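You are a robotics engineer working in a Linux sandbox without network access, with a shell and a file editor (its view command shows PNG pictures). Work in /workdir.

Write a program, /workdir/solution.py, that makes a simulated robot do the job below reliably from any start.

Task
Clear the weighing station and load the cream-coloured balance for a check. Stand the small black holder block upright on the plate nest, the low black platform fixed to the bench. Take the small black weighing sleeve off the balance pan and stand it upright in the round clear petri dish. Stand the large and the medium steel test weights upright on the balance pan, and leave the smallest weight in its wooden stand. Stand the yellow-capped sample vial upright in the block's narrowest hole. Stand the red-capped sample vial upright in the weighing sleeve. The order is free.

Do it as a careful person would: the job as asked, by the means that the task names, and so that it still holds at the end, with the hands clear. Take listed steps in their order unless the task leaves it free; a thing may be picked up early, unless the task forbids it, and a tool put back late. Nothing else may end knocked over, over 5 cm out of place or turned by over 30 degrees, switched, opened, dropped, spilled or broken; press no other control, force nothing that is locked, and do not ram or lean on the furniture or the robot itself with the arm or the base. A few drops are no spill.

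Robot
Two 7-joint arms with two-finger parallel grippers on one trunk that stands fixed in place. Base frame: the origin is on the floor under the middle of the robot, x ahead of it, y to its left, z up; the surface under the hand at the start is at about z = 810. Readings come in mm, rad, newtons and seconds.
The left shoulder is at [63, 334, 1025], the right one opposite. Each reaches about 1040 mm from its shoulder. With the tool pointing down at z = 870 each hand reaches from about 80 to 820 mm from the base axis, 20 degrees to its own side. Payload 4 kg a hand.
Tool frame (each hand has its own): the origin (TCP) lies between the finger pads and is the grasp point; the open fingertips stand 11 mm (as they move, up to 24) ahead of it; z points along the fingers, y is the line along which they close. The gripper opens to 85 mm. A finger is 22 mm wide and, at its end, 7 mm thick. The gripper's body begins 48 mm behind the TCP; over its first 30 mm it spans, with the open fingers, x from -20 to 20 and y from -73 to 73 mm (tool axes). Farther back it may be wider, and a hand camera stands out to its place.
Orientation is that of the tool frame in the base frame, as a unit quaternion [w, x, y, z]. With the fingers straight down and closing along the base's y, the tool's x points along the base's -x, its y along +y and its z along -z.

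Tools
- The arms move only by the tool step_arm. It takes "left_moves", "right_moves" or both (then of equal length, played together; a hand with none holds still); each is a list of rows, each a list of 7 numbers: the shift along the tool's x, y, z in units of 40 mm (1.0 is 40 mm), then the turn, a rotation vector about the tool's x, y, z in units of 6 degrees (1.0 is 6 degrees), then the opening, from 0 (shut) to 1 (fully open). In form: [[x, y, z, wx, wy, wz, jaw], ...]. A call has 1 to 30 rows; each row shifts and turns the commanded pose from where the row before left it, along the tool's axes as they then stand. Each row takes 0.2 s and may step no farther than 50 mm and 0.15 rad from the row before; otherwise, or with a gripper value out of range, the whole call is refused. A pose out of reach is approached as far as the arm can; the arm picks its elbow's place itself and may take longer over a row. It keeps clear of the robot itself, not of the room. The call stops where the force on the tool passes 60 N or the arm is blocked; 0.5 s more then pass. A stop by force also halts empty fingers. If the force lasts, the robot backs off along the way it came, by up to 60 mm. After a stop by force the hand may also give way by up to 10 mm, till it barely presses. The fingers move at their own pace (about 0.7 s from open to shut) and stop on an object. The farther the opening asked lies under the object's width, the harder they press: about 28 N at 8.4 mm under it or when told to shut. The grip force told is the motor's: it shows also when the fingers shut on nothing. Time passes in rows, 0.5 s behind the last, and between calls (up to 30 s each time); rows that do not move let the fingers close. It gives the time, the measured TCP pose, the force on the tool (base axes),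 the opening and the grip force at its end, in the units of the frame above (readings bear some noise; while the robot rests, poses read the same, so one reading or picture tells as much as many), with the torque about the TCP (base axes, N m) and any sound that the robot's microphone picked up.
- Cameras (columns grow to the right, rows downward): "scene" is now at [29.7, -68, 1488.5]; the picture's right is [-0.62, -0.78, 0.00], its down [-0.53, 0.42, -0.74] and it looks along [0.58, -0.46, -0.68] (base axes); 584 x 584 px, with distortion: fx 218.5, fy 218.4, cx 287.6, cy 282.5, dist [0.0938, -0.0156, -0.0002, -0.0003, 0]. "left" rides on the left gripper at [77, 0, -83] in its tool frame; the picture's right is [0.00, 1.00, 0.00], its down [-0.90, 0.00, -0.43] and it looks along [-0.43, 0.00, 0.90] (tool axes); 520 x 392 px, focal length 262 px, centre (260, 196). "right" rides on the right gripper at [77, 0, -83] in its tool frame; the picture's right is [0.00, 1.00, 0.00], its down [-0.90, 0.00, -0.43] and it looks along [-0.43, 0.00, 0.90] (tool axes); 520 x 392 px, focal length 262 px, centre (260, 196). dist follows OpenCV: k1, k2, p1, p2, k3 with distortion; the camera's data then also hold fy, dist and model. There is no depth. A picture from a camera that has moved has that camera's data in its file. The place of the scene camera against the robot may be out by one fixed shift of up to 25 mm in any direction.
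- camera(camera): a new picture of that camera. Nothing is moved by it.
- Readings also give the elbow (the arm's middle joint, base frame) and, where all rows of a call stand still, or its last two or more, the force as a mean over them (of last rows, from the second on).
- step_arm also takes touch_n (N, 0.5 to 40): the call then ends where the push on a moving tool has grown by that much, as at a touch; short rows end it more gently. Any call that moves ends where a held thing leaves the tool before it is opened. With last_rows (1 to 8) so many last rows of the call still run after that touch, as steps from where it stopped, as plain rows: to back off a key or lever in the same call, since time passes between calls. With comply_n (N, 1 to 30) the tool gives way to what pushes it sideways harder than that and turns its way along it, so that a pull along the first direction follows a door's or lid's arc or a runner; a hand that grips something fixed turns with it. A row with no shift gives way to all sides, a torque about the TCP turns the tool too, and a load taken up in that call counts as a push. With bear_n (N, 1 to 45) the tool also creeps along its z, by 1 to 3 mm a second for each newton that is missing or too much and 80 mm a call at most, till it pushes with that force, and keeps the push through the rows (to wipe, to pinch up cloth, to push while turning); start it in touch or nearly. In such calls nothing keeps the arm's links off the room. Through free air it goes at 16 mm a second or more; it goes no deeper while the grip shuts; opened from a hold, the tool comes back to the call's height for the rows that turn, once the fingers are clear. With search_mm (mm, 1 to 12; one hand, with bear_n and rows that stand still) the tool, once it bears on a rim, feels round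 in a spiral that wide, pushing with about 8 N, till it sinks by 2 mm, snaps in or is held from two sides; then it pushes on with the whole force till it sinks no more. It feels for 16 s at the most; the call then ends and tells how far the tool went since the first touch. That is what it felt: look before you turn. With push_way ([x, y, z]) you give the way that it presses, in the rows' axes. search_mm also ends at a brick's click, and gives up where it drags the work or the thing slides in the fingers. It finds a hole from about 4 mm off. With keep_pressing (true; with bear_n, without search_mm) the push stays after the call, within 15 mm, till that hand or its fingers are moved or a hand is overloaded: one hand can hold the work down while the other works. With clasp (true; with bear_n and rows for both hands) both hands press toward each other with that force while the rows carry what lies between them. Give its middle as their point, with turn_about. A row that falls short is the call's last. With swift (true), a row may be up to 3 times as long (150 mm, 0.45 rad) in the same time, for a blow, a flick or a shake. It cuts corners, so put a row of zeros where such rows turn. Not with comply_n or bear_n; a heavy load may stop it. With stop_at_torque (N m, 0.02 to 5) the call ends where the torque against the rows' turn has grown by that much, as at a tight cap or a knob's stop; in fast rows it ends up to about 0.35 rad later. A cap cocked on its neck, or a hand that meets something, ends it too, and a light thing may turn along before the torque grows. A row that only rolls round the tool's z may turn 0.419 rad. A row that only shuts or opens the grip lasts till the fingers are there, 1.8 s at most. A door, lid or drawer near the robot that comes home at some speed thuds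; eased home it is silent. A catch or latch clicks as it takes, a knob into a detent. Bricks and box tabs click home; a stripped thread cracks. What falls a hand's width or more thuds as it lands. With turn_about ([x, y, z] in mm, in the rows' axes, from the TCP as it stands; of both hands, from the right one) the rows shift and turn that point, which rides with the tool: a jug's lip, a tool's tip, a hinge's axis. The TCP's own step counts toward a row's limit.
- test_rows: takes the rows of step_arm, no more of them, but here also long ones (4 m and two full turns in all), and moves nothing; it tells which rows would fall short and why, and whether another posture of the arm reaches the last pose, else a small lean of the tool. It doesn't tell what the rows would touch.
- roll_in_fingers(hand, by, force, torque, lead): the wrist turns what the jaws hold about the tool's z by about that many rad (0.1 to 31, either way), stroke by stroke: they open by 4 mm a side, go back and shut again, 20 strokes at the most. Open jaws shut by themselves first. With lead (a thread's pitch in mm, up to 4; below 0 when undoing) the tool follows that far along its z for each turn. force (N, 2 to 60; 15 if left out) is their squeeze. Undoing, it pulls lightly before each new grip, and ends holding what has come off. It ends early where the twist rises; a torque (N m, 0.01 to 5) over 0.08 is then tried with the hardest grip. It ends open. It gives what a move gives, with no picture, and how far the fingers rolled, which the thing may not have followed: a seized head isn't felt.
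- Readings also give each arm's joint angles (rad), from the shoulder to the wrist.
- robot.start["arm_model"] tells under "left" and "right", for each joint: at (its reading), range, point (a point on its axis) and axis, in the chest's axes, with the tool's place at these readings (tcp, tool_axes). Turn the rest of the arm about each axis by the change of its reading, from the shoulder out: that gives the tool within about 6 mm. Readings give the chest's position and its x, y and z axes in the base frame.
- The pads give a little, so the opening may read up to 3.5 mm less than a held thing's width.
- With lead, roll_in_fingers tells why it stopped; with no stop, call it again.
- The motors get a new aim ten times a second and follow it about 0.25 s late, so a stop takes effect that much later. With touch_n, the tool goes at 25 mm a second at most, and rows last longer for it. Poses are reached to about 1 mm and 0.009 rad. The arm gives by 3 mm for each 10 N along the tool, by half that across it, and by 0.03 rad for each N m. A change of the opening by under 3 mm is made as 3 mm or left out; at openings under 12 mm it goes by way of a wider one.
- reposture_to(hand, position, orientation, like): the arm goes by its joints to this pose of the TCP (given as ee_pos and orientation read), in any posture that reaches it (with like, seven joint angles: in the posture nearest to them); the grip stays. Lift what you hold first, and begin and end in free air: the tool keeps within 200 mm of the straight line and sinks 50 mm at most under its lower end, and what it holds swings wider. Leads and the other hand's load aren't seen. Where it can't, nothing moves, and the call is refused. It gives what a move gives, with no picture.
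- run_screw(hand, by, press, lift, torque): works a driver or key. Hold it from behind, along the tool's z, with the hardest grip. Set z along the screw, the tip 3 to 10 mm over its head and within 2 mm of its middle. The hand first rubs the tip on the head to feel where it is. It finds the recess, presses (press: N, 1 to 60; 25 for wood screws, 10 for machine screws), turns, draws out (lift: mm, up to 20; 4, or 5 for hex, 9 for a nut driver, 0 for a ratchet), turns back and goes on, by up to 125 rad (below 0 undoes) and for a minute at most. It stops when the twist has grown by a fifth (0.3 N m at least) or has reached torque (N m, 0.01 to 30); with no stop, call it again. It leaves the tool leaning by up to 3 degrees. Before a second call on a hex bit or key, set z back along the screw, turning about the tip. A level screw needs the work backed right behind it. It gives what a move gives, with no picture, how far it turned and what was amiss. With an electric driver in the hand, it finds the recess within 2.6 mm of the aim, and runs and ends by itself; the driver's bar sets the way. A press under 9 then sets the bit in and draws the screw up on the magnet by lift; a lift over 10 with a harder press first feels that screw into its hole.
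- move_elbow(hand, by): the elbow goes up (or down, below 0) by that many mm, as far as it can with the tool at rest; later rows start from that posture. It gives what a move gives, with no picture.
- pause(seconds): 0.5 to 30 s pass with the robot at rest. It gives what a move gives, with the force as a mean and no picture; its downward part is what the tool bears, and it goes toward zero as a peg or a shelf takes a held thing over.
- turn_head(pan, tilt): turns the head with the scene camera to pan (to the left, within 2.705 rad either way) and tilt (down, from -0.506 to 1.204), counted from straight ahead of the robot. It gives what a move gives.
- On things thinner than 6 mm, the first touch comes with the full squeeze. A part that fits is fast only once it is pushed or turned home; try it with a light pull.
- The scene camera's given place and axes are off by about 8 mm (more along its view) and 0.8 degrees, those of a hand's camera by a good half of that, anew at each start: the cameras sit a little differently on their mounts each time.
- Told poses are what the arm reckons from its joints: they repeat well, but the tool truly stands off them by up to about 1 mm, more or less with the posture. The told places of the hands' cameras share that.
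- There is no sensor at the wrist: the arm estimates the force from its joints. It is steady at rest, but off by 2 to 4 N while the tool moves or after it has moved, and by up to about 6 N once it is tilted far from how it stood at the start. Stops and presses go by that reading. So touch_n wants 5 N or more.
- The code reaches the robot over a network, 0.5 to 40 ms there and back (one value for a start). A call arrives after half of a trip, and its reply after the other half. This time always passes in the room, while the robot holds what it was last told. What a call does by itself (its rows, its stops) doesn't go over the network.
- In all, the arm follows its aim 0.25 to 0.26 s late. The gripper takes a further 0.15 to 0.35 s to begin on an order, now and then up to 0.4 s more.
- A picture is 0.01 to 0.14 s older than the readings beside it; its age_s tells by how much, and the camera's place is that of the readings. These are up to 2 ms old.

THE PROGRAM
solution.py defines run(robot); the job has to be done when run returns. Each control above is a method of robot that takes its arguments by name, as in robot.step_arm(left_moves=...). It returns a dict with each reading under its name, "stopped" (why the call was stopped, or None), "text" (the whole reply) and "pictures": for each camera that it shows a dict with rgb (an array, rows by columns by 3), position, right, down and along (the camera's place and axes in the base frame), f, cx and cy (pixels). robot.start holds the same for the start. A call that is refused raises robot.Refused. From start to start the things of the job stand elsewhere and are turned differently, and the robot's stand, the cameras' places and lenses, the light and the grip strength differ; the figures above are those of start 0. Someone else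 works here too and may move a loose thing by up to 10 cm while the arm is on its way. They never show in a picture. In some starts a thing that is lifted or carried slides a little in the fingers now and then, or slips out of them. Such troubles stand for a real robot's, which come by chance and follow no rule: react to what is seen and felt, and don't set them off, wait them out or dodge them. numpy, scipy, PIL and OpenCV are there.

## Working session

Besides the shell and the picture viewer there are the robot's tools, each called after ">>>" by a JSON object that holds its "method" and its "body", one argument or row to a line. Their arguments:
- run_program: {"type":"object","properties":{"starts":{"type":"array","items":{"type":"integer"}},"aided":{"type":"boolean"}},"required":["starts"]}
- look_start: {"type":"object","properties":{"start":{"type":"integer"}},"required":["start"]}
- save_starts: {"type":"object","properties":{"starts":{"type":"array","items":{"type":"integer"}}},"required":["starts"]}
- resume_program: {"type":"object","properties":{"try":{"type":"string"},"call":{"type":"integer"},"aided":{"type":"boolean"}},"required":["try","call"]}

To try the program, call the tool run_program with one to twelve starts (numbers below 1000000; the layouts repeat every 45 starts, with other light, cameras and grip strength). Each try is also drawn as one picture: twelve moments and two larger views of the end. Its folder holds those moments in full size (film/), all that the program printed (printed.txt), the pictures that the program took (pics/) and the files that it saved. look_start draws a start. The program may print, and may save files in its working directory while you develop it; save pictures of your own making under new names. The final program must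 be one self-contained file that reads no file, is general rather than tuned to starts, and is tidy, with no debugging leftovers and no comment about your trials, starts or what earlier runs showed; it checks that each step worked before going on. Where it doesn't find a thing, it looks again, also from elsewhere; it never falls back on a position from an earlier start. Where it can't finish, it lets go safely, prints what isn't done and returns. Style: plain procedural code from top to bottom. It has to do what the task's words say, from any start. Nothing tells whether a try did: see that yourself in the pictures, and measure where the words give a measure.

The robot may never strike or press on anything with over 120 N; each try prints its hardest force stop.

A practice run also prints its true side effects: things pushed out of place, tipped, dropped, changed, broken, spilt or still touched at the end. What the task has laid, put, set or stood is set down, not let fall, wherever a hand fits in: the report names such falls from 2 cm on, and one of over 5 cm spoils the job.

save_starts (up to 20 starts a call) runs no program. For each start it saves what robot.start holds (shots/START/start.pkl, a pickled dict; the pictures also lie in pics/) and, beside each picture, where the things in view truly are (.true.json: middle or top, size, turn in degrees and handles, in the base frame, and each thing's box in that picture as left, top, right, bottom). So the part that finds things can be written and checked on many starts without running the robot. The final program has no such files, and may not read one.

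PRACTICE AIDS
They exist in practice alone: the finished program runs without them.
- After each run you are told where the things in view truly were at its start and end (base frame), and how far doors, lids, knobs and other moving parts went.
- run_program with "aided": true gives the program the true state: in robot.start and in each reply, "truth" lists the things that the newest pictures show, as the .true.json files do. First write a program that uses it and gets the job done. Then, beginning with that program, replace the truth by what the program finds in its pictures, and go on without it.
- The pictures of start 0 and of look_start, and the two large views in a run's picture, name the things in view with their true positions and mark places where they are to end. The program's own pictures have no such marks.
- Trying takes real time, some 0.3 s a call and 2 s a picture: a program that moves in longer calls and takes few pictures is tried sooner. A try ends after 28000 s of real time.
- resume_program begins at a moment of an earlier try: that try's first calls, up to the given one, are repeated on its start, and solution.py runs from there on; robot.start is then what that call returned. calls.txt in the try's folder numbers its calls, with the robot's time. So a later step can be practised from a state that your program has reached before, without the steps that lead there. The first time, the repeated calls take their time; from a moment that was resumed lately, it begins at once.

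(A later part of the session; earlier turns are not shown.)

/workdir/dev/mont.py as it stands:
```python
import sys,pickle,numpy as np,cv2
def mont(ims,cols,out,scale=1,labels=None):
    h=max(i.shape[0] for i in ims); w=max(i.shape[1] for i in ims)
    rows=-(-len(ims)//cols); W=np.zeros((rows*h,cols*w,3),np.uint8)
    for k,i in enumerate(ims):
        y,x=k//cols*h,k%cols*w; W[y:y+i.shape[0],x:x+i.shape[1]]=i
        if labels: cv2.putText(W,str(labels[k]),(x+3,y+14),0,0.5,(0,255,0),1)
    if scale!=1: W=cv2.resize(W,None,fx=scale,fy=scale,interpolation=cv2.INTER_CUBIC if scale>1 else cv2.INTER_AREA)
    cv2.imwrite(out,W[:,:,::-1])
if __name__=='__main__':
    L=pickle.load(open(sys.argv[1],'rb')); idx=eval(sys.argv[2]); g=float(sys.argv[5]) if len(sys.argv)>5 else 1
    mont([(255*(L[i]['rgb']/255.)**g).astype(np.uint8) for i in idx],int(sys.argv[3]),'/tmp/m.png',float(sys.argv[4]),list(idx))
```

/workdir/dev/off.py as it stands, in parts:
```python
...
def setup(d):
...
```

```bash
cd /workdir; grep '^##' runs/021_start5/log.txt | awk '{t=substr($2,2)+0} (t>=286 && t<=336) || t>=560' | cut -c1-190; echo; grep '^##' runs/021_start29/log.txt | awk '{t=substr($2,2)+0} (t>=461 && t<=500) || (t>=604 && t<=690)' | cut -c1-190
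```

```text
## t286 p33   measure medium weight views 1 r 7 sure 2.26 bench [312.8,473.3,868.0] shift [0.0,0.4] err[0.0,0.6] 
## t286 p33 < set_down medium weight held False 32.30
## t286 p33 > carry large weight right pick [508.7,-2.9,843.7,96.8,38.0] place [675.3,265.6,901.7,44.1,38.0] cost 0.71 final True gap 36.00
## t310 p34   measure large weight views 1 r 7 sure 1.82 bench [-35.6,407.7,810.0] shift [-1.1,-0.9] err[-0.3,-1.5] 
## t310 p34   measure lying large weight views 1 r 3 sure 0.98 bench [-39.8,418.9,810.0] shift [1.1,0.9] err[-11.2,3.4] 
## t310 p34   measure lying large weight views 1 r 3 sure 1.03 bench [-33.5,412.6,810.0] shift [2.0,-3.1] err[-2.3,3.4] 
## t310 p34   measure lying large weight views 1 r 3 sure 0.91 bench [-24.9,410.4,810.0] shift [1.6,1.5] err[5.3,8.0] 
## t310 p34   measure large weight views 1 r 7 sure 1.82 bench [-35.6,407.7,810.0] shift [0.0,0.0] err[-0.3,-1.5] 
## t310 p34   measure lying large weight views 1 r 3 sure 0.98 bench [-39.8,418.9,810.0] shift [1.1,0.9] err[-11.2,3.4] 
## t310 p34   measure lying large weight views 1 r 3 sure 1.03 bench [-33.5,412.6,810.0] shift [2.0,-3.1] err[-2.3,3.4] 
## t310 p34   measure lying large weight views 1 r 3 sure 0.91 bench [-24.9,410.4,810.0] shift [1.6,1.5] err[5.3,8.0] 
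## t314 p35   measure large weight views 1 r 7 sure 2.09 bench [-35.2,408.4,810.0] shift [-0.2,0.8] err[-0.6,-0.7] 
## t314 p35   measure large weight views 2 r 7 sure 2.18 bench [-35.4,407.9,810.0] shift [0.2,-0.5] err[-0.3,-1.2] 
## t322 p35 < pick_up True 21.80
## t325 p35 TRAVEL FAILED right [674.9,265.2,930.1,44.1,38.0] [596.7,7.1,946.7,66.6,38.2]
## t325 p35 < set_down large weight held True 0.00
## t327 p35 > search_around [30.3,346.4,825.0] ['large weight']
## t336 p37   measure large weight views 2 r 3 sure 2.18 bench [-4.3,369.2,810.0] shift [-1.6,0.6] err[-0.0,-0.5] 
## t336 p37   measure large weight views 2 r 3 sure 0.89 bench [105.1,272.1,810.0] shift [0.4,-2.4] err[146.0,8.5] 
## t336 p37   measure large weight views 2 r 3 sure 0.96 bench [30.0,241.6,810.0] shift [2.0,0.9] err[114.6,-66.2] 
## t336 p37   measure lying large weight views 2 r 3 sure 0.85 bench [36.9,231.6,810.0] shift [0.0,-2.1] err[126.6,-68.4] 
## t336 p37   measure large weight views 2 r 3 sure 0.96 bench [-50.5,474.1,810.0] shift [-3.5,-0.1] err[-106.9,40.8] 
## t336 p37   measure lying large weight views 2 r 3 sure 1.09 bench [-5.8,445.4,810.0] shift [-1.6,2.4] err[-55.0,52.3] 
## t336 p37   measure lying large weight views 2 r 3 sure 0.94 bench [1.4,375.0,810.0] shift [1.4,-2.2] err[-0.0,7.6] 
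## t336 p37   measure lying large weight views 2 r 3 sure 0.91 bench [8.0,370.4,810.0] shift [1.2,3.1] err[7.9,9.0] 
## t336 p37 < identify large weight True
## t336 p37 > carry red vial left pick [419.7,-68.5,860.6,22.9,46.0] place [903.9,-2.3,867.6,-21.5,46.0] cost 1.30 final True gap 29.00
## t561 p49 < touch_down 0.13
## t568 p50   measure block views 1 r 7 sure 2.06 bench [0.7,-0.4,839.0] shift [0.8,0.2] err[-0.6,0.3] dturn -0.0 
## t568 p50 < set_down block held False 65.30
## t568 p50 > carry yellow vial right pick [948.9,-329.6,865.6,0.0,46.0] place [804.3,-250.6,919.6,46.5,46.0] cost 0.72 final True gap 29.00
## t572 p51   measure yellow vial views 1 r 7 sure 3.22 bench [46.8,-146.9,810.0] shift [0.2,0.1] err[-0.2,0.5] 
## t572 p51   measure yellow vial views 1 r 7 sure 3.22 bench [46.8,-146.9,810.0] shift [0.0,0.0] err[-0.2,0.5] 
## t577 p52   measure yellow vial views 1 r 7 sure 3.22 bench [47.0,-147.4,810.0] shift [0.5,-0.1] err[0.3,0.4] 
## t577 p52   measure yellow vial views 2 r 7 sure 3.56 bench [47.0,-147.3,810.0] shift [-0.1,0.0] err[0.2,0.4] 
## t583 p52 < pick_up True 14.70
## t589 p53   measure block views 1 r 7 sure 2.57 bench [-0.3,0.3,839.0] shift [-1.1,-0.2] err[-1.7,0.1] dturn -0.4 
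## t589 p53   measure yellow vial views 1 r 7 sure 3.21 bench [-72.3,16.6,919.6] shift [-0.5,0.2] err[-1.1,1.6] tilt 2 in hand
## t612 p53 < stir_in True -5.00
## t621 p53 < touch_down 0.20
## t627 p54   measure yellow vial views 1 r 7 sure 3.19 bench [1.4,16.7,864.0] shift [0.6,-1.6] err[-0.2,0.8] 
## t627 p54   measure block views 1 r 7 sure 0.87 bench [-1.8,-1.2,839.0] shift [0.0,-2.1] err[-1.7,-0.1] dturn 4.5 
## t627 p54 > forget block
## t627 p54 < set_down yellow vial held False 29.10
## t627 p54 > search_around [-0.3,0.3,854.0] ['block']
## t638 p56   measure block views 2 r 3 sure 1.39 bench [9.5,-17.0,839.0] shift [1.1,0.8] err[17.4,-3.2] dturn -115.8 
## t638 p56   measure block views 2 r 3 sure 1.40 bench [-8.7,-17.5,839.0] shift [0.6,-0.5] err[4.9,-16.4] dturn 125.4 
## t638 p56   measure block views 2 r 3 sure 1.06 bench [-15.2,-17.6,839.0] shift [0.1,2.9] err[0.4,-21.1] dturn -73.8 
## t638 p56   measure block views 2 r 3 sure 1.19 bench [11.9,-20.8,839.0] shift [-2.5,-0.2] err[21.8,-4.2] dturn 68.0 
## t638 p56   measure block views 2 r 3 sure 1.13 bench [-27.4,16.7,839.0] shift [-0.8,2.4] err[-32.4,-5.6] dturn -61.8 
## t646 p58   measure block views 2 r 7 sure 1.47 bench [-8.2,-17.1,839.0] shift [0.1,0.6] err[5.1,-15.8] dturn 126.9 
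## t646 p58 < identify block True
## t646 p58   measure yellow vial views 2 r 7 sure 2.73 bench [1.1,16.7,864.0] shift [-0.2,-0.2] err[-0.4,0.6] 
## t646 p58 > check_work
## t674 p60   measure dish views 2 r 7 sure 2.10 bench [245.5,114.3,810.0] shift [0.8,0.0] err[-0.1,0.7] 
## t674 p60   measure red vial views 2 r 7 sure 2.74 bench [245.2,112.8,817.0] shift [-0.6,0.2] err[-0.2,0.4] 
## t674 p60   measure filled sleeve views 2 r 7 sure 1.43 bench [246.2,112.5,814.0] shift [1.4,0.4] err[0.7,0.9] 
## t685 p62   measure large weight views 2 r 7 sure 2.08 bench [275.8,472.8,868.0] shift [-0.8,-0.5] err[-0.8,0.1] 
## t685 p62   measure medium weight views 2 r 7 sure 1.69 bench [311.7,473.1,868.0] shift [-0.6,-0.9] err[-0.6,-0.3] 
## t685 p62   measure lying medium weight views 2 r 3 sure 0.85 bench [320.8,473.2,868.0] shift [-1.6,-1.5] err[5.8,6.2] 

## t461 p42   measure yellow vial views 1 r 7 sure 2.71 bench [-19.1,2.3,864.0] shift [-1.6,-0.1] err[-0.1,-0.1] 
## t461 p42   measure block views 1 r 7 sure 1.69 bench [-1.1,-1.1,839.0] shift [-1.0,-0.8] err[1.0,-0.8] dturn 2.1 
## t461 p42 < set_down yellow vial held False 28.90
## t461 p42 > carry medium weight right pick [408.4,-213.0,848.4,-39.5,-22.0] place [564.2,31.3,906.4,144.3,-22.0] cost 3.75 final True gap 27.00
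## t470 p43   measure medium weight views 1 r 7 sure 1.16 bench [-12.3,435.9,810.0] shift [1.0,-4.0] err[1.1,-4.7] 
## t470 p43   measure lying medium weight views 1 r 3 sure 1.16 bench [-16.1,449.0,810.0] shift [0.1,-1.4] err[-10.8,1.9] 
## t470 p43   measure lying medium weight views 1 r 3 sure 1.24 bench [-13.1,450.7,810.0] shift [-3.0,1.9] err[-9.9,5.2] 
## t470 p43   measure lying medium weight views 1 r 3 sure 1.15 bench [-12.2,450.7,810.0] shift [1.6,2.6] err[-9.3,5.9] 
## t470 p43 > forget medium weight
## t470 p43 < pick_up False 26.00
## t470 p43 > forget medium weight
## t470 p43 > search_around [-10.2,439.4,825.0] ['medium weight']
## t487 p45   measure medium weight views 2 r 3 sure 2.14 bench [-10.8,438.6,810.0] shift [0.1,2.0] err[0.2,-1.7] 
## t487 p45   measure lying medium weight views 2 r 3 sure 0.95 bench [-4.8,446.6,810.0] shift [-3.1,-1.0] err[-1.1,8.2] 
## t487 p45   measure lying medium weight views 2 r 3 sure 0.93 bench [-12.0,446.5,810.0] shift [-0.1,-2.1] err[-6.1,3.1] 
## t487 p45   measure medium weight views 2 r 3 sure 0.99 bench [1.7,440.4,810.0] shift [-1.2,0.1] err[7.9,8.4] 
## t487 p45   measure lying medium weight views 2 r 3 sure 1.02 bench [-14.1,444.9,810.0] shift [-2.4,0.0] err[-6.5,0.4] 
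## t487 p45   measure lying medium weight views 2 r 3 sure 0.94 bench [-5.4,445.9,810.0] shift [3.1,2.9] err[-1.0,7.3] 
## t487 p45   measure medium weight views 2 r 3 sure 0.97 bench [-59.3,556.9,810.0] shift [-0.8,-2.6] err[-117.6,47.7] 
## t487 p45   measure lying medium weight views 2 r 3 sure 0.98 bench [-62.2,567.2,810.0] shift [-1.4,1.2] err[-127.0,52.9] 
## t487 p45   measure medium weight views 2 r 3 sure 0.90 bench [97.6,334.1,810.0] shift [0.8,1.8] err[150.9,1.1] 
## t487 p45   measure lying medium weight views 2 r 3 sure 0.94 bench [100.9,320.2,810.0] shift [0.1,0.5] err[163.0,-6.4] 
## t487 p45   measure lying medium weight views 2 r 3 sure 0.94 bench [-5.4,445.9,810.0] shift [0.9,2.0] err[-1.0,7.3] 
## t487 p45   measure lying medium weight views 2 r 3 sure 1.03 bench [-14.9,444.5,810.0] shift [-0.9,2.2] err[-6.8,-0.4] 
## t487 p45   measure lying medium weight views 2 r 3 sure 0.95 bench [-10.5,441.1,810.0] shift [0.6,-1.0] err[-1.3,0.3] 
## t487 p45   measure lying medium weight views 2 r 3 sure 1.04 bench [-161.8,428.7,810.0] shift [-1.6,-4.8] err[-99.5,-115.4] 
## t487 p45 < identify medium weight True
## t487 p45 > carry medium weight right pick [404.7,-217.4,848.4,-59.6,-22.0] place [564.2,31.3,906.4,144.3,-22.0] cost 4.36 final True gap 27.00
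## t498 p46   measure medium weight views 1 r 7 sure 1.46 bench [-10.1,439.7,810.0] shift [-0.2,1.2] err[-0.0,-0.4] 
## t498 p46   measure lying medium weight views 1 r 3 sure 1.27 bench [-10.0,449.3,810.0] shift [-2.8,2.9] err[-6.8,6.4] 
## t498 p46   measure lying medium weight views 1 r 3 sure 1.10 bench [-10.8,450.7,810.0] shift [-4.2,-0.8] err[-8.3,6.8] 
## t498 p46   measure lying medium weight views 1 r 3 sure 1.29 bench [-9.1,448.4,810.0] shift [2.6,-1.1] err[-5.4,6.4] 
## t498 p46 > forget medium weight
## t498 p46 < pick_up False 27.20
## t498 p46 > forget medium weight
## t498 p46 > search_around [-10.8,438.6,825.0] ['medium weight']
## t604 p57   measure medium weight views 2 r 3 sure 2.13 bench [-10.8,438.6,810.0] shift [-2.8,-0.5] err[0.4,-1.7] 
## t604 p57   measure lying medium weight views 2 r 3 sure 1.00 bench [-6.5,445.6,810.0] shift [-1.0,-2.6] err[-1.6,6.3] 
## t604 p57   measure lying medium weight views 2 r 3 sure 1.03 bench [-13.8,444.9,810.0] shift [2.4,-4.2] err[-6.3,0.7] 
## t604 p57   measure lying medium weight views 2 r 3 sure 0.88 bench [-61.3,565.9,810.0] shift [0.6,0.1] err[-125.4,52.7] 
## t604 p57   measure lying medium weight views 2 r 3 sure 0.89 bench [-61.2,566.9,810.0] shift [0.0,0.9] err[-126.0,53.4] 
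## t604 p57   measure medium weight views 2 r 3 sure 0.87 bench [97.6,332.4,810.0] shift [1.9,1.0] err[152.0,-0.2] 
## t604 p57   measure lying medium weight views 2 r 3 sure 0.91 bench [102.2,317.0,810.0] shift [2.2,0.4] err[166.2,-7.8] 
## t604 p57   measure lying medium weight views 2 r 3 sure 0.90 bench [-26.8,593.1,810.0] shift [-4.1,3.5] err[-120.3,96.3] 
## t604 p57   measure lying medium weight views 2 r 3 sure 1.00 bench [-6.5,445.6,810.0] shift [0.2,1.5] err[-1.6,6.3] 
## t604 p57   measure lying medium weight views 2 r 3 sure 1.01 bench [-13.5,445.9,810.0] shift [-0.9,0.8] err[-6.8,1.6] 
## t604 p57   measure lying medium weight views 2 r 3 sure 0.97 bench [-159.7,430.8,810.0] shift [-1.6,-1.2] err[-99.5,-112.4] 
## t604 p57   measure lying medium weight views 2 r 3 sure 0.99 bench [-10.2,440.7,810.0] shift [1.1,-0.6] err[-0.8,0.2] 
## t604 p57   measure lying medium weight views 2 r 3 sure 0.88 bench [32.1,297.7,810.0] shift [4.1,-3.9] err[130.2,-71.1] 
## t604 p57 < identify medium weight True
## t604 p57 > carry medium weight right pick [400.0,-219.1,848.4,-79.6,-22.0] place [564.2,31.3,906.4,144.3,-22.0] cost 6.13 final True gap 27.00
## t615 p58   measure medium weight views 1 r 7 sure 1.76 bench [-9.7,440.0,810.0] shift [-0.2,1.8] err[0.1,0.1] 
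## t615 p58   measure lying medium weight views 1 r 3 sure 1.31 bench [-3.9,448.2,810.0] shift [2.2,1.9] err[-1.6,9.9] 
## t615 p58   measure lying medium weight views 1 r 3 sure 1.15 bench [-7.8,446.1,810.0] shift [1.0,1.6] err[-2.9,5.7] 
## t615 p58   measure lying medium weight views 1 r 3 sure 1.05 bench [0.7,450.9,810.0] shift [-0.4,3.1] err[-0.3,15.2] 
## t615 p58   measure medium weight views 1 r 7 sure 1.76 bench [-9.7,440.0,810.0] shift [0.0,0.0] err[0.1,0.1] 
## t615 p58   measure lying medium weight views 1 r 3 sure 1.31 bench [-3.9,448.2,810.0] shift [2.2,1.9] err[-1.6,9.9] 
## t615 p58   measure lying medium weight views 1 r 3 sure 1.15 bench [-7.8,446.1,810.0] shift [1.0,1.6] err[-2.9,5.7] 
## t615 p58   measure lying medium weight views 1 r 3 sure 1.05 bench [0.7,450.9,810.0] shift [-0.4,3.1] err[-0.3,15.2] 
## t618 p59   measure medium weight views 1 r 7 sure 1.85 bench [-9.7,439.8,810.0] shift [0.1,-0.1] err[0.2,-0.1] 
## t618 p59   measure lying medium weight views 1 r 3 sure 1.14 bench [-8.4,444.1,810.0] shift [1.9,-4.0] err[-1.9,3.9] 
## t618 p59   measure lying medium weight views 1 r 3 sure 1.17 bench [-9.2,448.1,810.0] shift [-1.5,2.2] err[-5.3,6.2] 
## t618 p59   measure lying medium weight views 1 r 3 sure 1.12 bench [-4.9,449.9,810.0] shift [-3.8,-1.5] err[-3.5,10.4] 
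## t618 p59   measure medium weight views 2 r 7 sure 1.98 bench [-9.7,440.0,810.0] shift [-0.1,0.1] err[0.1,0.1] 
## t618 p59   measure lying medium weight views 2 r 3 sure 1.31 bench [-3.9,448.2,810.0] shift [2.2,1.9] err[-1.6,9.9] 
## t618 p59   measure lying medium weight views 2 r 3 sure 1.26 bench [-7.7,446.2,810.0] shift [1.0,1.9] err[-2.9,5.9] 
## t618 p59   measure lying medium weight views 2 r 3 sure 1.06 bench [0.6,450.8,810.0] shift [-0.4,3.0] err[-0.3,15.1] 
## t625 p59 < pick_up True 14.40
## t627 p59 TRAVEL FAILED right [564.1,31.4,937.9,144.3,-22.0] [400.6,-218.0,905.4,-79.8,-21.6]
## t627 p59 < set_down medium weight held True 0.00
## t629 p59 > search_around [-18.1,427.5,825.0] ['medium weight']
## t641 p61   measure medium weight views 2 r 3 sure 2.21 bench [-54.7,395.3,810.0] shift [-0.1,-0.6] err[-0.1,-0.3] 
## t641 p61   measure medium weight views 2 r 3 sure 0.94 bench [-40.8,470.0,810.0] shift [1.9,-1.0] err[-43.1,62.3] 
## t641 p61   measure lying medium weight views 2 r 3 sure 0.88 bench [-47.1,484.2,810.0] shift [-2.5,-2.4] err[-57.6,67.9] 
## t641 p61   measure medium weight views 2 r 3 sure 1.07 bench [-55.3,557.5,810.0] shift [1.8,-0.4] err[-115.2,113.9] 
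## t641 p61   measure lying medium weight views 2 r 3 sure 0.89 bench [-56.4,566.9,810.0] shift [-3.4,-2.1] err[-122.6,119.8] 
## t641 p61   measure lying medium weight views 2 r 3 sure 0.86 bench [-65.9,566.7,810.0] shift [-2.0,-1.0] err[-129.2,112.9] 
## t641 p61   measure medium weight views 2 r 3 sure 1.00 bench [93.5,332.2,810.0] shift [-0.8,-0.5] err[149.2,59.8] 
## t641 p61   measure lying medium weight views 2 r 3 sure 0.92 bench [101.9,320.7,810.0] shift [-1.9,-2.2] err[163.4,57.6] 
## t641 p61   measure lying medium weight views 2 r 3 sure 1.02 bench [-161.4,422.5,810.0] shift [0.1,-2.9] err[-94.9,-56.6] 
## t641 p61   measure lying medium weight views 2 r 3 sure 0.87 bench [-61.4,397.6,810.0] shift [0.5,2.2] err[-6.5,-3.4] 
## t641 p61 < identify medium weight True
## t641 p61 > carry medium weight right pick [396.1,-270.8,842.4,80.7,22.0] place [572.5,20.2,900.4,34.3,22.0] cost 0.74 final True gap 32.00
## t648 p62   measure medium weight views 1 r 7 sure 2.33 bench [-55.5,395.0,810.0] shift [-0.4,-0.8] err[-0.5,-1.1] 
## t648 p62   measure medium weight views 1 r 7 sure 2.33 bench [-55.5,395.0,810.0] shift [0.0,0.0] err[-0.5,-1.1] 
## t653 p63   measure medium weight views 1 r 7 sure 0.47 bench [-51.7,401.8,810.0] shift [-2.1,7.5] err[33.4,42.4] 
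## t653 p63 > forget medium weight
## t653 p63 < pick_up False 32.00
## t653 p63 > forget medium weight
## t653 p63 > search_around [-55.5,395.0,825.0] ['medium weight']
## t682 p65   measure medium weight views 2 r 3 sure 2.09 bench [-105.1,394.7,810.0] shift [-1.9,0.6] err[0.6,-0.4] 
## t682 p65   measure medium weight views 2 r 3 sure 1.12 bench [-37.7,482.6,810.0] shift [-1.4,2.5] err[-13.9,109.4] 
## t682 p65   measure lying medium weight views 2 r 3 sure 0.95 bench [-37.9,488.5,810.0] shift [-0.2,0.0] err[-18.1,113.4] 
## t682 p65   measure lying medium weight views 2 r 3 sure 0.90 bench [-37.0,485.8,810.0] shift [2.2,-1.2] err[-15.6,112.2] 
## t682 p65   measure lying medium weight views 2 r 3 sure 0.98 bench [-37.3,484.3,810.0] shift [3.1,1.5] err[-14.8,110.9] 
## t682 p65   measure medium weight views 2 r 3 sure 0.87 bench [-18.2,446.5,810.0] shift [2.0,-0.2] err[25.5,97.7] 
## t682 p65   measure lying medium weight views 2 r 3 sure 0.86 bench [-9.3,447.5,810.0] shift [-2.5,-1.0] err[31.0,104.7] 
## t682 p65   measure lying medium weight views 2 r 3 sure 0.94 bench [-38.4,487.8,810.0] shift [0.5,-0.4] err[-18.0,112.5] 
## t682 p65   measure lying medium weight views 2 r 3 sure 0.90 bench [-37.0,485.8,810.0] shift [2.9,-0.8] err[-15.6,112.2] 
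## t682 p65   measure lying medium weight views 2 r 3 sure 0.86 bench [-108.8,394.2,810.0] shift [0.9,3.8] err[-1.6,-3.3] 
## t682 p65 < identify medium weight True
## t682 p65 > carry medium weight left pick [359.7,-298.4,842.4,-64.5,22.0] place [571.7,22.8,900.4,-0.8,22.0] cost 0.31 final True gap 32.00
## t690 p66   measure medium weight views 1 r 7 sure 2.19 bench [-104.9,394.8,810.0] shift [0.1,0.2] err[0.8,-0.2] 
## t690 p66   measure medium weight views 1 r 7 sure 2.19 bench [-104.9,394.8,810.0] shift [0.0,0.0] err[0.8,-0.2] 
```

```bash
cd /workdir; cat > dev/lt <<'EOF'
#!/bin/bash
# lt run t0 t1 : notes between sim times, without the coarse candidates
grep '^##' /workdir/runs/$1/log.txt | awk -v a=$2 -v b=$3 '{t=substr($2,2)+0} t>=a && t<=b' | grep -v ' r 3 ' | sed -E 's/^## //; s/ +measure / /; s/ views ([0-9]+) r 7/ v\1/' | cut -c1-${4:-170}
EOF
chmod +x dev/lt; dev/lt 021_start17 290 568; echo; dev/lt 020_start26 267 376;  dev/lt 020_start26 493 670
```

```text
t290 p30 medium weight v1 sure 2.18 bench [312.1,472.0,868.0] shift [-0.4,-1.0] err[-0.9,0.3] 
t290 p30 < set_down medium weight held False 32.40
t290 p30 > carry yellow vial right pick [638.3,-790.3,867.3,-38.5,30.0] place [324.0,-710.0,921.3,-14.7,30.0] cost 0.55 final True gap 29.00
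t308 p31 yellow vial v1 sure 2.47 bench [296.2,-79.3,810.0] shift [0.9,0.0] err[0.9,-1.0] 
t308 p31 yellow vial v1 sure 2.47 bench [296.2,-79.3,810.0] shift [0.0,0.0] err[0.9,-1.0] 
t312 p32 yellow vial v1 sure 3.33 bench [295.5,-78.9,810.0] shift [-0.8,0.4] err[0.2,-0.7] 
t312 p32 yellow vial v2 sure 3.16 bench [295.6,-79.2,810.0] shift [0.1,-0.2] err[0.3,-0.9] 
t318 p32 < pick_up True 14.40
t323 p33 block v1 sure 2.48 bench [-0.4,0.3,839.0] shift [-0.5,-0.1] err[-0.8,-0.9] dturn -0.2 
t323 p33 yellow vial v1 sure 2.41 bench [-69.8,18.1,919.7] shift [-0.6,0.6] err[-0.2,-0.1] tilt 1 in hand
t348 p33 < stir_in False 0.02
t353 p34 block v1 sure 2.43 bench [-0.2,0.0,839.0] shift [0.1,-0.2] err[-0.7,-1.1] dturn 0.1 
t353 p34 yellow vial v1 sure 2.44 bench [-71.0,18.0,920.9] shift [0.0,-0.1] err[-0.4,-0.2] in hand
t372 p34 < stir_in False 0.02
t374 p34 < set_down yellow vial held True 14.40
t387 p34 < touch_down 0.02
t392 p35 yellow vial v1 sure 3.34 bench [0.9,-131.1,810.0] shift [0.9,-1.1] err[-0.4,-1.2] 
t392 p35 < set_down yellow vial held False 29.20
t392 p35 > carry large weight left pick [245.2,-534.6,841.0,-108.2,54.0] place [613.8,-240.8,899.0,-5.4,54.0] cost 0.70 final True gap 36.00
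t413 p36 large weight v1 sure 1.89 bench [-106.0,170.7,810.0] shift [-0.8,-0.8] err[0.4,0.5] 
t413 p36 large weight v1 sure 1.89 bench [-106.0,170.7,810.0] shift [0.0,0.0] err[0.4,0.5] 
t418 p37 large weight v1 sure 1.74 bench [-105.6,170.8,810.0] shift [0.4,0.1] err[0.8,0.6] 
t418 p37 large weight v2 sure 2.05 bench [-105.7,170.8,810.0] shift [-0.1,0.0] err[0.7,0.6] 
t425 p37 < pick_up True 22.00
t448 p37 < touch_down -2.14
t454 p38 large weight v1 sure 1.35 bench [277.1,476.0,868.0] shift [0.6,3.0] err[0.1,2.2] 
t454 p38 > forget large weight
t454 p38 < set_down large weight held False 35.60
t454 p38 > search_around [276.5,473.0,883.0] ['large weight']
t467 p40 < identify large weight True
t467 p40 medium weight v2 sure 2.19 bench [312.1,472.9,868.0] shift [0.0,0.9] err[-0.9,1.2] 
t467 p40 > carry yellow vial right pick [346.4,-842.3,867.4,-60.8,22.0] place [325.7,-709.4,921.4,-34.8,22.0] cost 0.66 final True gap 29.00
t484 p41 yellow vial v1 sure 3.06 bench [1.2,-131.0,810.0] shift [0.4,0.1] err[0.0,-1.1] 
t484 p41 yellow vial v1 sure 3.06 bench [1.2,-131.0,810.0] shift [0.0,0.0] err[0.0,-1.1] 
t489 p42 yellow vial v1 sure 3.29 bench [1.2,-130.9,810.0] shift [0.0,0.1] err[0.0,-1.0] 
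t489 p42 yellow vial v2 sure 3.53 bench [1.2,-130.9,810.0] shift [0.0,0.0] err[0.0,-1.0] 
t495 p42 < pick_up True 14.40
t499 p43 block v1 sure 2.27 bench [-0.1,-0.2,839.0] shift [0.1,-0.2] err[-0.5,-0.4] dturn 0.1 
t499 p43 yellow vial v1 sure 2.30 bench [-51.4,27.0,920.0] shift [2.5,-1.0] err[1.1,-0.2] tilt 3 in hand
t525 p43 < stir_in False 1.49
t530 p44 block v1 sure 2.27 bench [-0.0,-0.2,839.0] shift [0.1,0.0] err[-0.4,-0.4] dturn -0.2 
t530 p44 yellow vial v1 sure 2.28 bench [-52.3,27.0,918.6] shift [0.0,0.0] err[1.3,-1.2] tilt 3 in hand
t556 p44 < stir_in True -3.60
t563 p44 < touch_down 0.90
t568 p45 yellow vial v1 sure 3.26 bench [-19.9,3.9,864.0] shift [-2.0,0.9] err[-0.3,-0.3] 
t568 p45 block v1 sure 1.43 bench [-0.9,-0.5,839.0] shift [-0.9,-0.2] err[0.7,-0.6] dturn 2.1 
t568 p45 < set_down yellow vial held False 28.80
t568 p45 > carry red vial right pick [273.3,-333.2,862.3,-20.3,-30.0] place [724.9,-635.3,869.3,-154.3,-30.0] cost 2.87 final True gap 29.00

t267 p31 block v1 sure 2.14 bench [-0.5,0.4,839.0] shift [-0.5,0.4] err[0.7,-0.2] dturn 0.1 
t267 p31 < set_down block held False 65.10
t267 p31 > carry yellow vial right pick [678.1,-763.7,867.3,-35.1,30.0] place [340.7,-694.8,921.3,-11.9,30.0] cost 0.55 final True gap 29.00
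t274 p32 yellow vial v1 sure 2.77 bench [336.2,-53.6,810.0] shift [0.4,-0.6] err[0.4,-0.8] 
t274 p32 yellow vial v1 sure 2.77 bench [336.2,-53.6,810.0] shift [0.0,0.0] err[0.4,-0.8] 
t279 p33 yellow vial v1 sure 3.19 bench [335.5,-53.1,810.0] shift [-0.6,0.5] err[-0.3,-0.3] 
t279 p33 yellow vial v2 sure 3.27 bench [335.7,-53.3,810.0] shift [0.1,-0.2] err[-0.1,-0.5] 
t286 p33 < pick_up True 14.30
t292 p34 block v1 sure 2.25 bench [-1.5,0.4,839.0] shift [-1.0,0.0] err[-0.3,-0.2] dturn -0.3 
t292 p34 yellow vial v1 sure 2.60 bench [-52.8,31.3,920.0] shift [0.4,0.2] err[-0.7,-0.3] tilt 1 in hand
t314 p34 < stir_in False -0.11
t320 p35 block v1 sure 2.26 bench [-1.7,0.8,839.0] shift [-0.2,0.4] err[-0.6,-0.8] dturn -0.5 
t320 p35 yellow vial v1 sure 2.59 bench [-52.8,30.2,919.9] shift [0.2,0.1] err[0.3,-0.4] tilt 1 in hand
t348 p35 < stir_in False -0.21
t352 p35 < set_down yellow vial held True 14.30
t370 p35 < touch_down -0.11
t376 p36 yellow vial v1 sure 2.98 bench [-99.2,120.4,810.0] shift [0.8,0.4] err[-0.2,-1.3] 
t376 p36 < set_down yellow vial held False 29.30
t376 p36 > carry large weight left pick [233.4,-243.2,844.3,-83.3,30.0] place [655.6,-236.4,902.3,-53.6,30.0] cost 1.30 final True gap 36.00
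t493 p42 < identify medium weight True
t493 p42 red vial v2 sure 2.77 bench [-74.0,386.4,810.0] shift [0.1,0.1] err[-0.3,0.7] 
t493 p42 > carry red vial right pick [278.0,-331.2,862.3,-29.5,-30.0] place [703.8,-616.5,869.3,95.6,-30.0] cost 2.70 final True gap 29.00
t517 p43 red vial v1 sure 2.82 bench [-73.7,386.1,810.0] shift [0.2,-0.2] err[-0.0,0.5] 
t517 p43 red vial v1 sure 2.82 bench [-73.7,386.1,810.0] shift [0.0,0.0] err[-0.0,0.5] 
t522 p44 red vial v1 sure 2.37 bench [-73.4,386.0,810.0] shift [0.4,-0.1] err[0.4,0.4] 
t522 p44 red vial v2 sure 2.87 bench [-73.6,386.1,810.0] shift [-0.2,0.1] err[0.1,0.5] 
t529 p44 < pick_up True 14.70
t536 p45 sleeve v1 sure 1.60 bench [357.6,88.9,814.0] shift [0.2,-2.8] err[0.6,-3.3] 
t536 p45 red vial v1 sure 1.44 bench [353.7,118.3,864.4] shift [-0.5,2.6] err[-0.3,1.2] in hand
t563 p45 < stir_in False 0.44
t571 p46 sleeve v1 sure 1.60 bench [356.7,88.8,814.0] shift [-0.9,-0.1] err[0.7,-3.4] 
t571 p46 red vial v1 sure 1.22 bench [353.8,126.2,863.9] shift [-1.0,8.8] err[-1.2,10.0] in hand
t599 p46 < stir_in False 2.69
t607 p47 sleeve v1 sure 1.00 bench [356.4,91.5,814.0] shift [-0.2,2.8] err[-0.5,5.4] 
t607 p47 > forget sleeve
t607 p47 < set_down red vial held True 14.30
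t630 p47 < touch_down 7.00
t636 p48 red vial v1 sure 0.66 bench [251.5,223.1,810.0] shift [1.5,3.1] err[2.4,-7.2] 
t636 p48 > forget red vial
t636 p48 < set_down red vial held False 28.40
t636 p48 > search_around [250.0,220.0,825.0] ['red vial']
t648 p50 < identify red vial True
t648 p50 > search_around [356.7,88.8,829.0] ['sleeve']
t666 p54 sleeve v2 sure 1.54 bench [356.8,85.9,814.0] shift [-0.2,-0.2] err[-0.1,-0.3] 
t666 p54 < identify sleeve True
t666 p54 dish v2 sure 1.69 bench [357.2,92.3,810.0] shift [1.1,0.0] err[1.2,0.1] 
t666 p54 > carry red vial right pick [592.8,-478.6,862.3,-56.0,30.0] place [698.1,-626.7,869.3,-14.9,30.0] cost 0.10 final True gap 29.00
```

```bash
cd /workdir; for r in 021_start17 020_start26; do grep -B7 'stir_in False' runs/$r/log.txt | grep -v '^##.*measure' | sed 's/q \[[^]]*\]//; s/(right hand): the force.*//' | cut -c1-150 | head -27; done; echo; grep -h -B1 'stir_in True' runs/02[01]*/log.txt | sed 's/q \[[^]]*\]//' | cut -c1-110 | grep -c True; grep -h 'stir_in False' runs/02[01]*/log.txt runs/01[69]*/log.txt | wc -l
```

```text
195 step r 11 t331.5 [324.2,-711.5,961.5] F [-1.7,1.0,0.3] gap 14.4 33.8   
196 step r 3 t332.6 [324.9,-710.4,960.4] F [-2.3,0.5,0.4] gap 14.4 34.3   
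197 step r 3 t333.7 [323.6,-710.6,961.4] F [-1.6,1.1,-1.1] gap 14.4 33.7   
198 step r 3 t334.8 [324.4,-711.2,961.8] F [-1.4,1.0,-0.8] gap 14.4 34.0   
199 step r 3 t335.9 [324.7,-710.5,960.5] F [-2.1,0.0,-1.3] gap 14.4 33.5   
200 step r 30 t342.5 [326.7,-712.9,953.7] F [-1.5,1.2,-1.2] gap 14.4 33.6   
201 step r 30 t348.5 [326.7,-710.8,949.2] F [0.2,0.5,-0.1] gap 14.4 33.6  stopped in row 28 
## t348 p33 < stir_in False 0.02
--
207 step r 2 t354.4 [324.8,-711.0,975.9] F [-1.5,1.1,0.3] gap 14.4 33.3   
208 step r 3 t355.5 [324.3,-711.1,977.9] F [-1.5,0.3,-1.4] gap 14.4 33.7   
209 step r 12 t358.4 [323.7,-711.0,960.9] F [-1.4,1.7,-1.4] gap 14.4 33.5   
210 step r 3 t359.5 [324.6,-711.0,961.0] F [-1.1,2.1,-1.4] gap 14.4 34.3   
211 step r 30 t366.1 [326.5,-712.9,954.1] F [-0.6,0.0,-1.3] gap 14.4 33.8   
212 step r 30 t371.6 [326.2,-713.9,949.2] F [-2.7,1.7,2.1] gap 14.4 33.8  stopped in row 25 
## t372 p34 < stir_in False 0.02
--
294 step r 12 t508.6 [322.5,-708.8,960.4] F [-0.8,1.5,-0.2] gap 13.2 33.7   
295 step r 3 t509.7 [323.4,-709.6,961.4] F [-0.7,1.1,-0.7] gap 13.2 33.7   
296 step r 3 t510.8 [324.0,-708.7,961.3] F [-0.1,0.4,-2.0] gap 13.2 33.9   
297 step r 3 t511.9 [324.0,-708.9,961.2] F [0.1,1.1,-0.7] gap 13.2 33.8   
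298 step r 3 t513.1 [323.2,-708.1,961.4] F [-1.0,1.5,-0.5] gap 13.2 33.5   
299 step r 30 t519.6 [323.9,-710.9,953.4] F [0.3,1.3,-0.2] gap 13.2 33.8   
300 step r 30 t524.9 [322.8,-708.8,950.8] F [1.2,1.6,1.3] gap 13.2 33.9  stopped in row 24 
## t525 p43 < stir_in False 1.49
182 step r 12 t297.5 [340.3,-695.0,961.0] F [1.2,-0.3,0.6] gap 14.3 36.9   
183 step r 3 t298.8 [340.3,-695.0,961.1] F [1.2,0.0,0.7] gap 14.3 36.8   
184 step r 3 t300.1 [338.7,-695.6,961.0] F [2.0,-0.1,0.1] gap 14.3 36.8   
185 step r 3 t301.3 [340.0,-695.4,961.0] F [1.4,0.2,0.3] gap 14.3 37.1   
186 step r 3 t302.6 [339.4,-694.8,960.9] F [1.5,0.1,0.2] gap 14.3 37.0   
187 step r 30 t309.3 [341.0,-696.9,953.5] F [2.6,1.0,0.3] gap 14.3 36.5   
188 step r 30 t314.1 [341.1,-696.8,949.0] F [1.1,0.4,2.0] gap 14.3 37.0  stopped in row 21 
## t314 p34 < stir_in False -0.11
--
198 step r 11 t329.7 [338.5,-695.1,960.4] F [0.8,-0.1,1.0] gap 14.3 37.0   
199 step r 3 t330.9 [339.4,-694.4,961.0] F [0.6,-0.1,1.0] gap 14.3 37.0   
200 step r 3 t332.3 [338.6,-695.2,961.0] F [1.2,-0.1,0.5] gap 14.3 37.3   
201 step r 3 t333.6 [339.5,-694.5,961.0] F [1.7,-0.1,0.6] gap 14.3 36.9   
202 step r 3 t334.9 [338.7,-695.4,961.0] F [1.8,-0.3,0.7] gap 14.3 36.9   
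203 step r 30 t341.5 [339.5,-696.0,954.1] F [1.1,0.8,0.9] gap 14.3 36.2   
204 step r 30 t348.4 [337.6,-694.8,948.9] F [1.4,0.5,3.4] gap 14.3 36.5  stopped in row 30 
## t348 p35 < stir_in False -0.21
--
308 step r 3 t544.8 [704.4,-620.8,916.7] F [0.6,-1.7,1.4] gap 14.3 36.7   
309 step r 11 t547.7 [704.2,-621.2,900.1] F [0.9,-1.2,1.5] gap 14.3 36.8   
310 step r 3 t549.0 [704.1,-621.1,900.0] F [1.2,-1.6,1.7] gap 14.3 37.3   
311 step r 3 t550.2 [705.1,-621.2,900.5] F [1.3,-1.8,1.2] gap 14.3 36.7   
312 step r 3 t551.5 [704.4,-621.3,900.5] F [1.1,-1.2,1.4] gap 14.3 37.1   
313 step r 30 t558.2 [705.1,-622.7,891.3] F [1.4,-1.9,0.8] gap 14.3 37.0   
314 step r 30 t562.9 [707.4,-622.0,888.7] F [0.1,-0.9,4.7] gap 14.3 37.1  stopped in row 20 
## t563 p45 < stir_in False 0.44
--

31
16
```

```bash
cd /workdir; cat > /tmp/t.py <<'EOF'
exec(open('/workdir/dev/off.py').read())
ims=[]
for d,idx in (('021_start17',(33,34,43,44)),('020_start26',(34,35,45,46))):
    V=setup('/workdir/runs/'+d)
    for i in idx:
        v=V[i]; im=v['rgb'][90:350,130:390]; ims.append(cv2.resize((255*(im/255.)**.6).astype(np.uint8),None,fx=1.5,fy=1.5,interpolation=cv2.INTER_CUBIC))
        print(d,i,[(t['name'][:9],t.get('centre',t.get('top')),t.get('tilt')) for t in v['truth'] if t['name'] in('holder block narrow hole','weighing sleeve') or t['name']=='sample vial' and np.linalg.norm(t['centre']-v['at'])<60])
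mont(ims,4,'/tmp/m.png')
EOF
python3 /tmp/t.py
```

```text
021_start17 33 [('weighing ', [730.0, -632.0, 817.0], None), ('sample vi', [278.0, -697.0, 943.0], 1), ('holder bl', [330.0, -711.0, 864.0], None)]
021_start17 34 [('weighing ', [730.0, -632.0, 817.0], None), ('sample vi', [277.0, -697.0, 944.0], 0), ('holder bl', [330.0, -711.0, 864.0], None)]
021_start17 43 [('weighing ', [730.0, -632.0, 817.0], None), ('sample vi', [295.0, -688.0, 941.0], 3), ('holder bl', [329.0, -711.0, 864.0], None)]
021_start17 44 [('weighing ', [730.0, -632.0, 817.0], None), ('sample vi', [294.0, -687.0, 941.0], 3), ('holder bl', [330.0, -711.0, 864.0], None)]
020_start26 34 [('weighing ', [704.0, -622.0, 817.0], None), ('sample vi', [295.0, -683.0, 943.0], 1), ('holder bl', [346.0, -695.0, 864.0], None)]
020_start26 35 [('weighing ', [704.0, -622.0, 817.0], None), ('sample vi', [294.0, -684.0, 943.0], 1), ('holder bl', [346.0, -695.0, 864.0], None)]
020_start26 45 [('weighing ', [704.0, -622.0, 817.0], None), ('holder bl', [345.0, -694.0, 864.0], None), ('sample vi', [701.0, -597.0, 886.0], 0)]
020_start26 46 [('weighing ', [703.0, -622.0, 817.0], None), ('holder bl', [345.0, -694.0, 864.0], None), ('sample vi', [702.0, -598.0, 882.0], 0)]
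```

View /tmp/m.png

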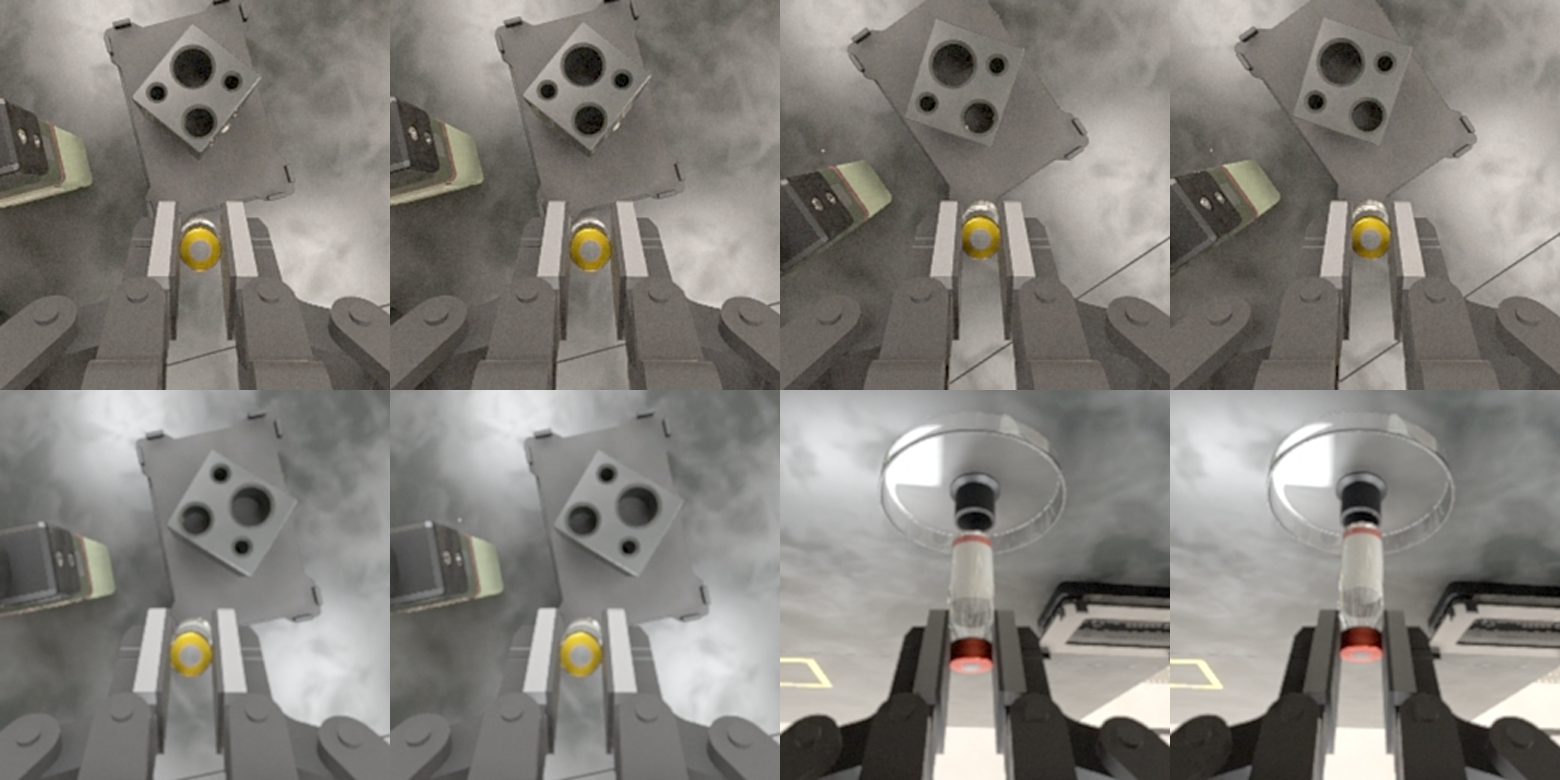

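```bash
cd /workdir; grep -l "search_mm" runs/*/solution.py old/* dev/* 2>/dev/null; grep -h -n "search_mm" $(grep -l "search_mm" runs/*/solution.py old/* 2>/dev/null) | sort | uniq -c | cut -c1-220; grep -h -i -E "spiral|felt|sank|search" runs/00*/log.txt runs/01[0-4]*/log.txt runs/00*/printed.txt 2>/dev/null | grep -v search_around | sed 's/q \[[^]]*\]//' | cut -c1-330 | head -20; cat dev/exp_base.py
```

```text
runs/012_start23/solution.py
      1 1465:        play(h, [np.zeros(6)] * 5, bear_n=5, search_mm=5, push_way=down); show(h, (dx, dy), True)
6 step r 5 t229.5 [326.0,-713.5,921.9] F [-0.1,0.6,0.0] gap 14.0 20.8  stopped in row 5 (right hand): it sank and bears again, or is held from two sides; the commanded pose is now t the right tool went since the first touch: [0.9, 2.3, -27.6]
11 step r 5 t246.2 [322.7,-714.1,943.3] F [0.1,-0.5,-0.3] gap 12.9 20.4  stopped in row 5 (right hand): it sank and bears again, or is held from two sides; the commanded pose is now t the right tool went since the first touch: [-4.6, 1.3, -6.5]
26 step r 5 t302.0 [325.1,-712.2,934.2] F [-0.8,-0.5,-0.3] gap 13.3 21.1  stopped in row 5 (right hand): it sank and bears again, or is held from two sides; the commanded pose is now t the right tool went since the first touch: [-0.6, -0.2, -5.5]
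30 step r 5 t313.4 [325.9,-712.7,920.0] F [-0.4,0.3,1.1] gap 13.6 20.1  stopped in row 5 (right hand): it sank and bears again, or is held from two sides; the commanded pose is now t the right tool went since the first touch: [-1.7, 0.1, -15.5]

def resume(robot, hand, heading, gap=0.0, name="yellow vial"):
    state.update({"robot": robot, "reading": robot.start, "bench": None, "things": {}, "lost": {}, "held": dict(name=name, hand=hand, load=None), "failed": [], "tries": {}, "heading": {hand: heading}, "gap": {hand: gap},
                  "told mount": {}, "mount": {}, "finger views": {"left": [], "right": []}})
def show(hand, tag, truth=False):
    r = state["reading"]; out = [tag, fmt(pose_now(hand)), "F", fmt(r[hand + "_contact_force"]), "gap", r[hand + "_finger_gap"], (r["stopped"] or "")[:20]]
    if truth:
        for t in look(hand)["truth"]:
            if t["name"] in ("sample vial", "holder block narrow hole", "weighing sleeve") and apart(t.get("centre", t.get("top")), pose_now(hand)) < 40: out += [t["name"][-4:], fmt(t.get("centre", t.get("top"))), t.get("tilt")]
    print(*out)
def stir(hand, aim, top, bottom, radius, rate, per, force):
    heights = np.arange(top, bottom - 0.01, -rate)[1:]
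    a = 2 * np.pi * np.arange(len(heights)) / per
    path = aim[:3] + np.column_stack([radius * np.cos(a), radius * np.sin(a), heights]); path[-1, :2] = aim[:2]
    at, axes = tool_frame(hand)
    return play(hand, [np.r_[axes.T @ step / 40, 0, 0, 0] for step in np.diff([at, *path], axis=0)], touch_n=force)
def tilt_of(hand):
    v = look(hand); c = [t for t in v["truth"] if t["name"] == "sample vial"]
    return min(c, key=lambda t: apart(t["centre"], pose_now(hand))).get("tilt")
def trials(h, name, holder, hold, heading, tilt, cases):
    depth = HOLDERS[name][2]; plan = dict(hand=h, place_hold=np.array(hold), place_tilt=tilt)
    for (dx, dy), *opt in cases:
        place = poses_holding(h, seat(name), [heading], tilt, plan["place_hold"])[0]
        at, axes = tool_frame(h); state["held"]["load"] = (corners_of(name, dict(at=at + axes @ plan["place_hold"], turn=0, lying=False)) - at) @ axes
        move(h, shifted(pose_now(h), place[2] + depth + 22 - pose_now(h)[2]), step=6); move(h, shifted(place, depth + 22, 38))
        if not aim_at_holder(name, plan): print("lost"); return
        place = poses_holding(h, seat(name), [heading], tilt, plan["place_hold"])[0]; out = []
        for ex, ey in [(dx, dy), (0, 0), (-1.5, 0), (1.5, 0), (0, 1.5), (0, -1.5)]:
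            aim = place + np.r_[turned([ex, ey], heading), 0, 0, 0]
            move(h, shifted(aim, depth + 5), step=8); move_exactly(h, shifted(aim, depth + 4))
            ok = stir(h, aim, depth + 4, depth - 4.5, *opt)
            out.append("%s %.1f %s t%s" % ("in" if ok else "STOP", pose_now(h)[2] - place[2] - depth, fmt(turned(pose_now(h)[:2] - place[:2], -heading)), tilt_of(h)))
            if ok: break
            move(h, shifted(pose_now(h), 4))
        else: print((dx, dy), opt, out); return
        rest = touch_down(h, shifted(pose_now(h), place[2] - 10 - pose_now(h)[2])) - 10
        print((dx, dy), opt, " | ".join(out), "rest %.1f" % rest)
        set_fingers(h, 29.0); move_exactly(h, poses_holding(h, seat(name), [heading], tilt, np.array(hold))[0]); set_fingers(h, 0.0)
```

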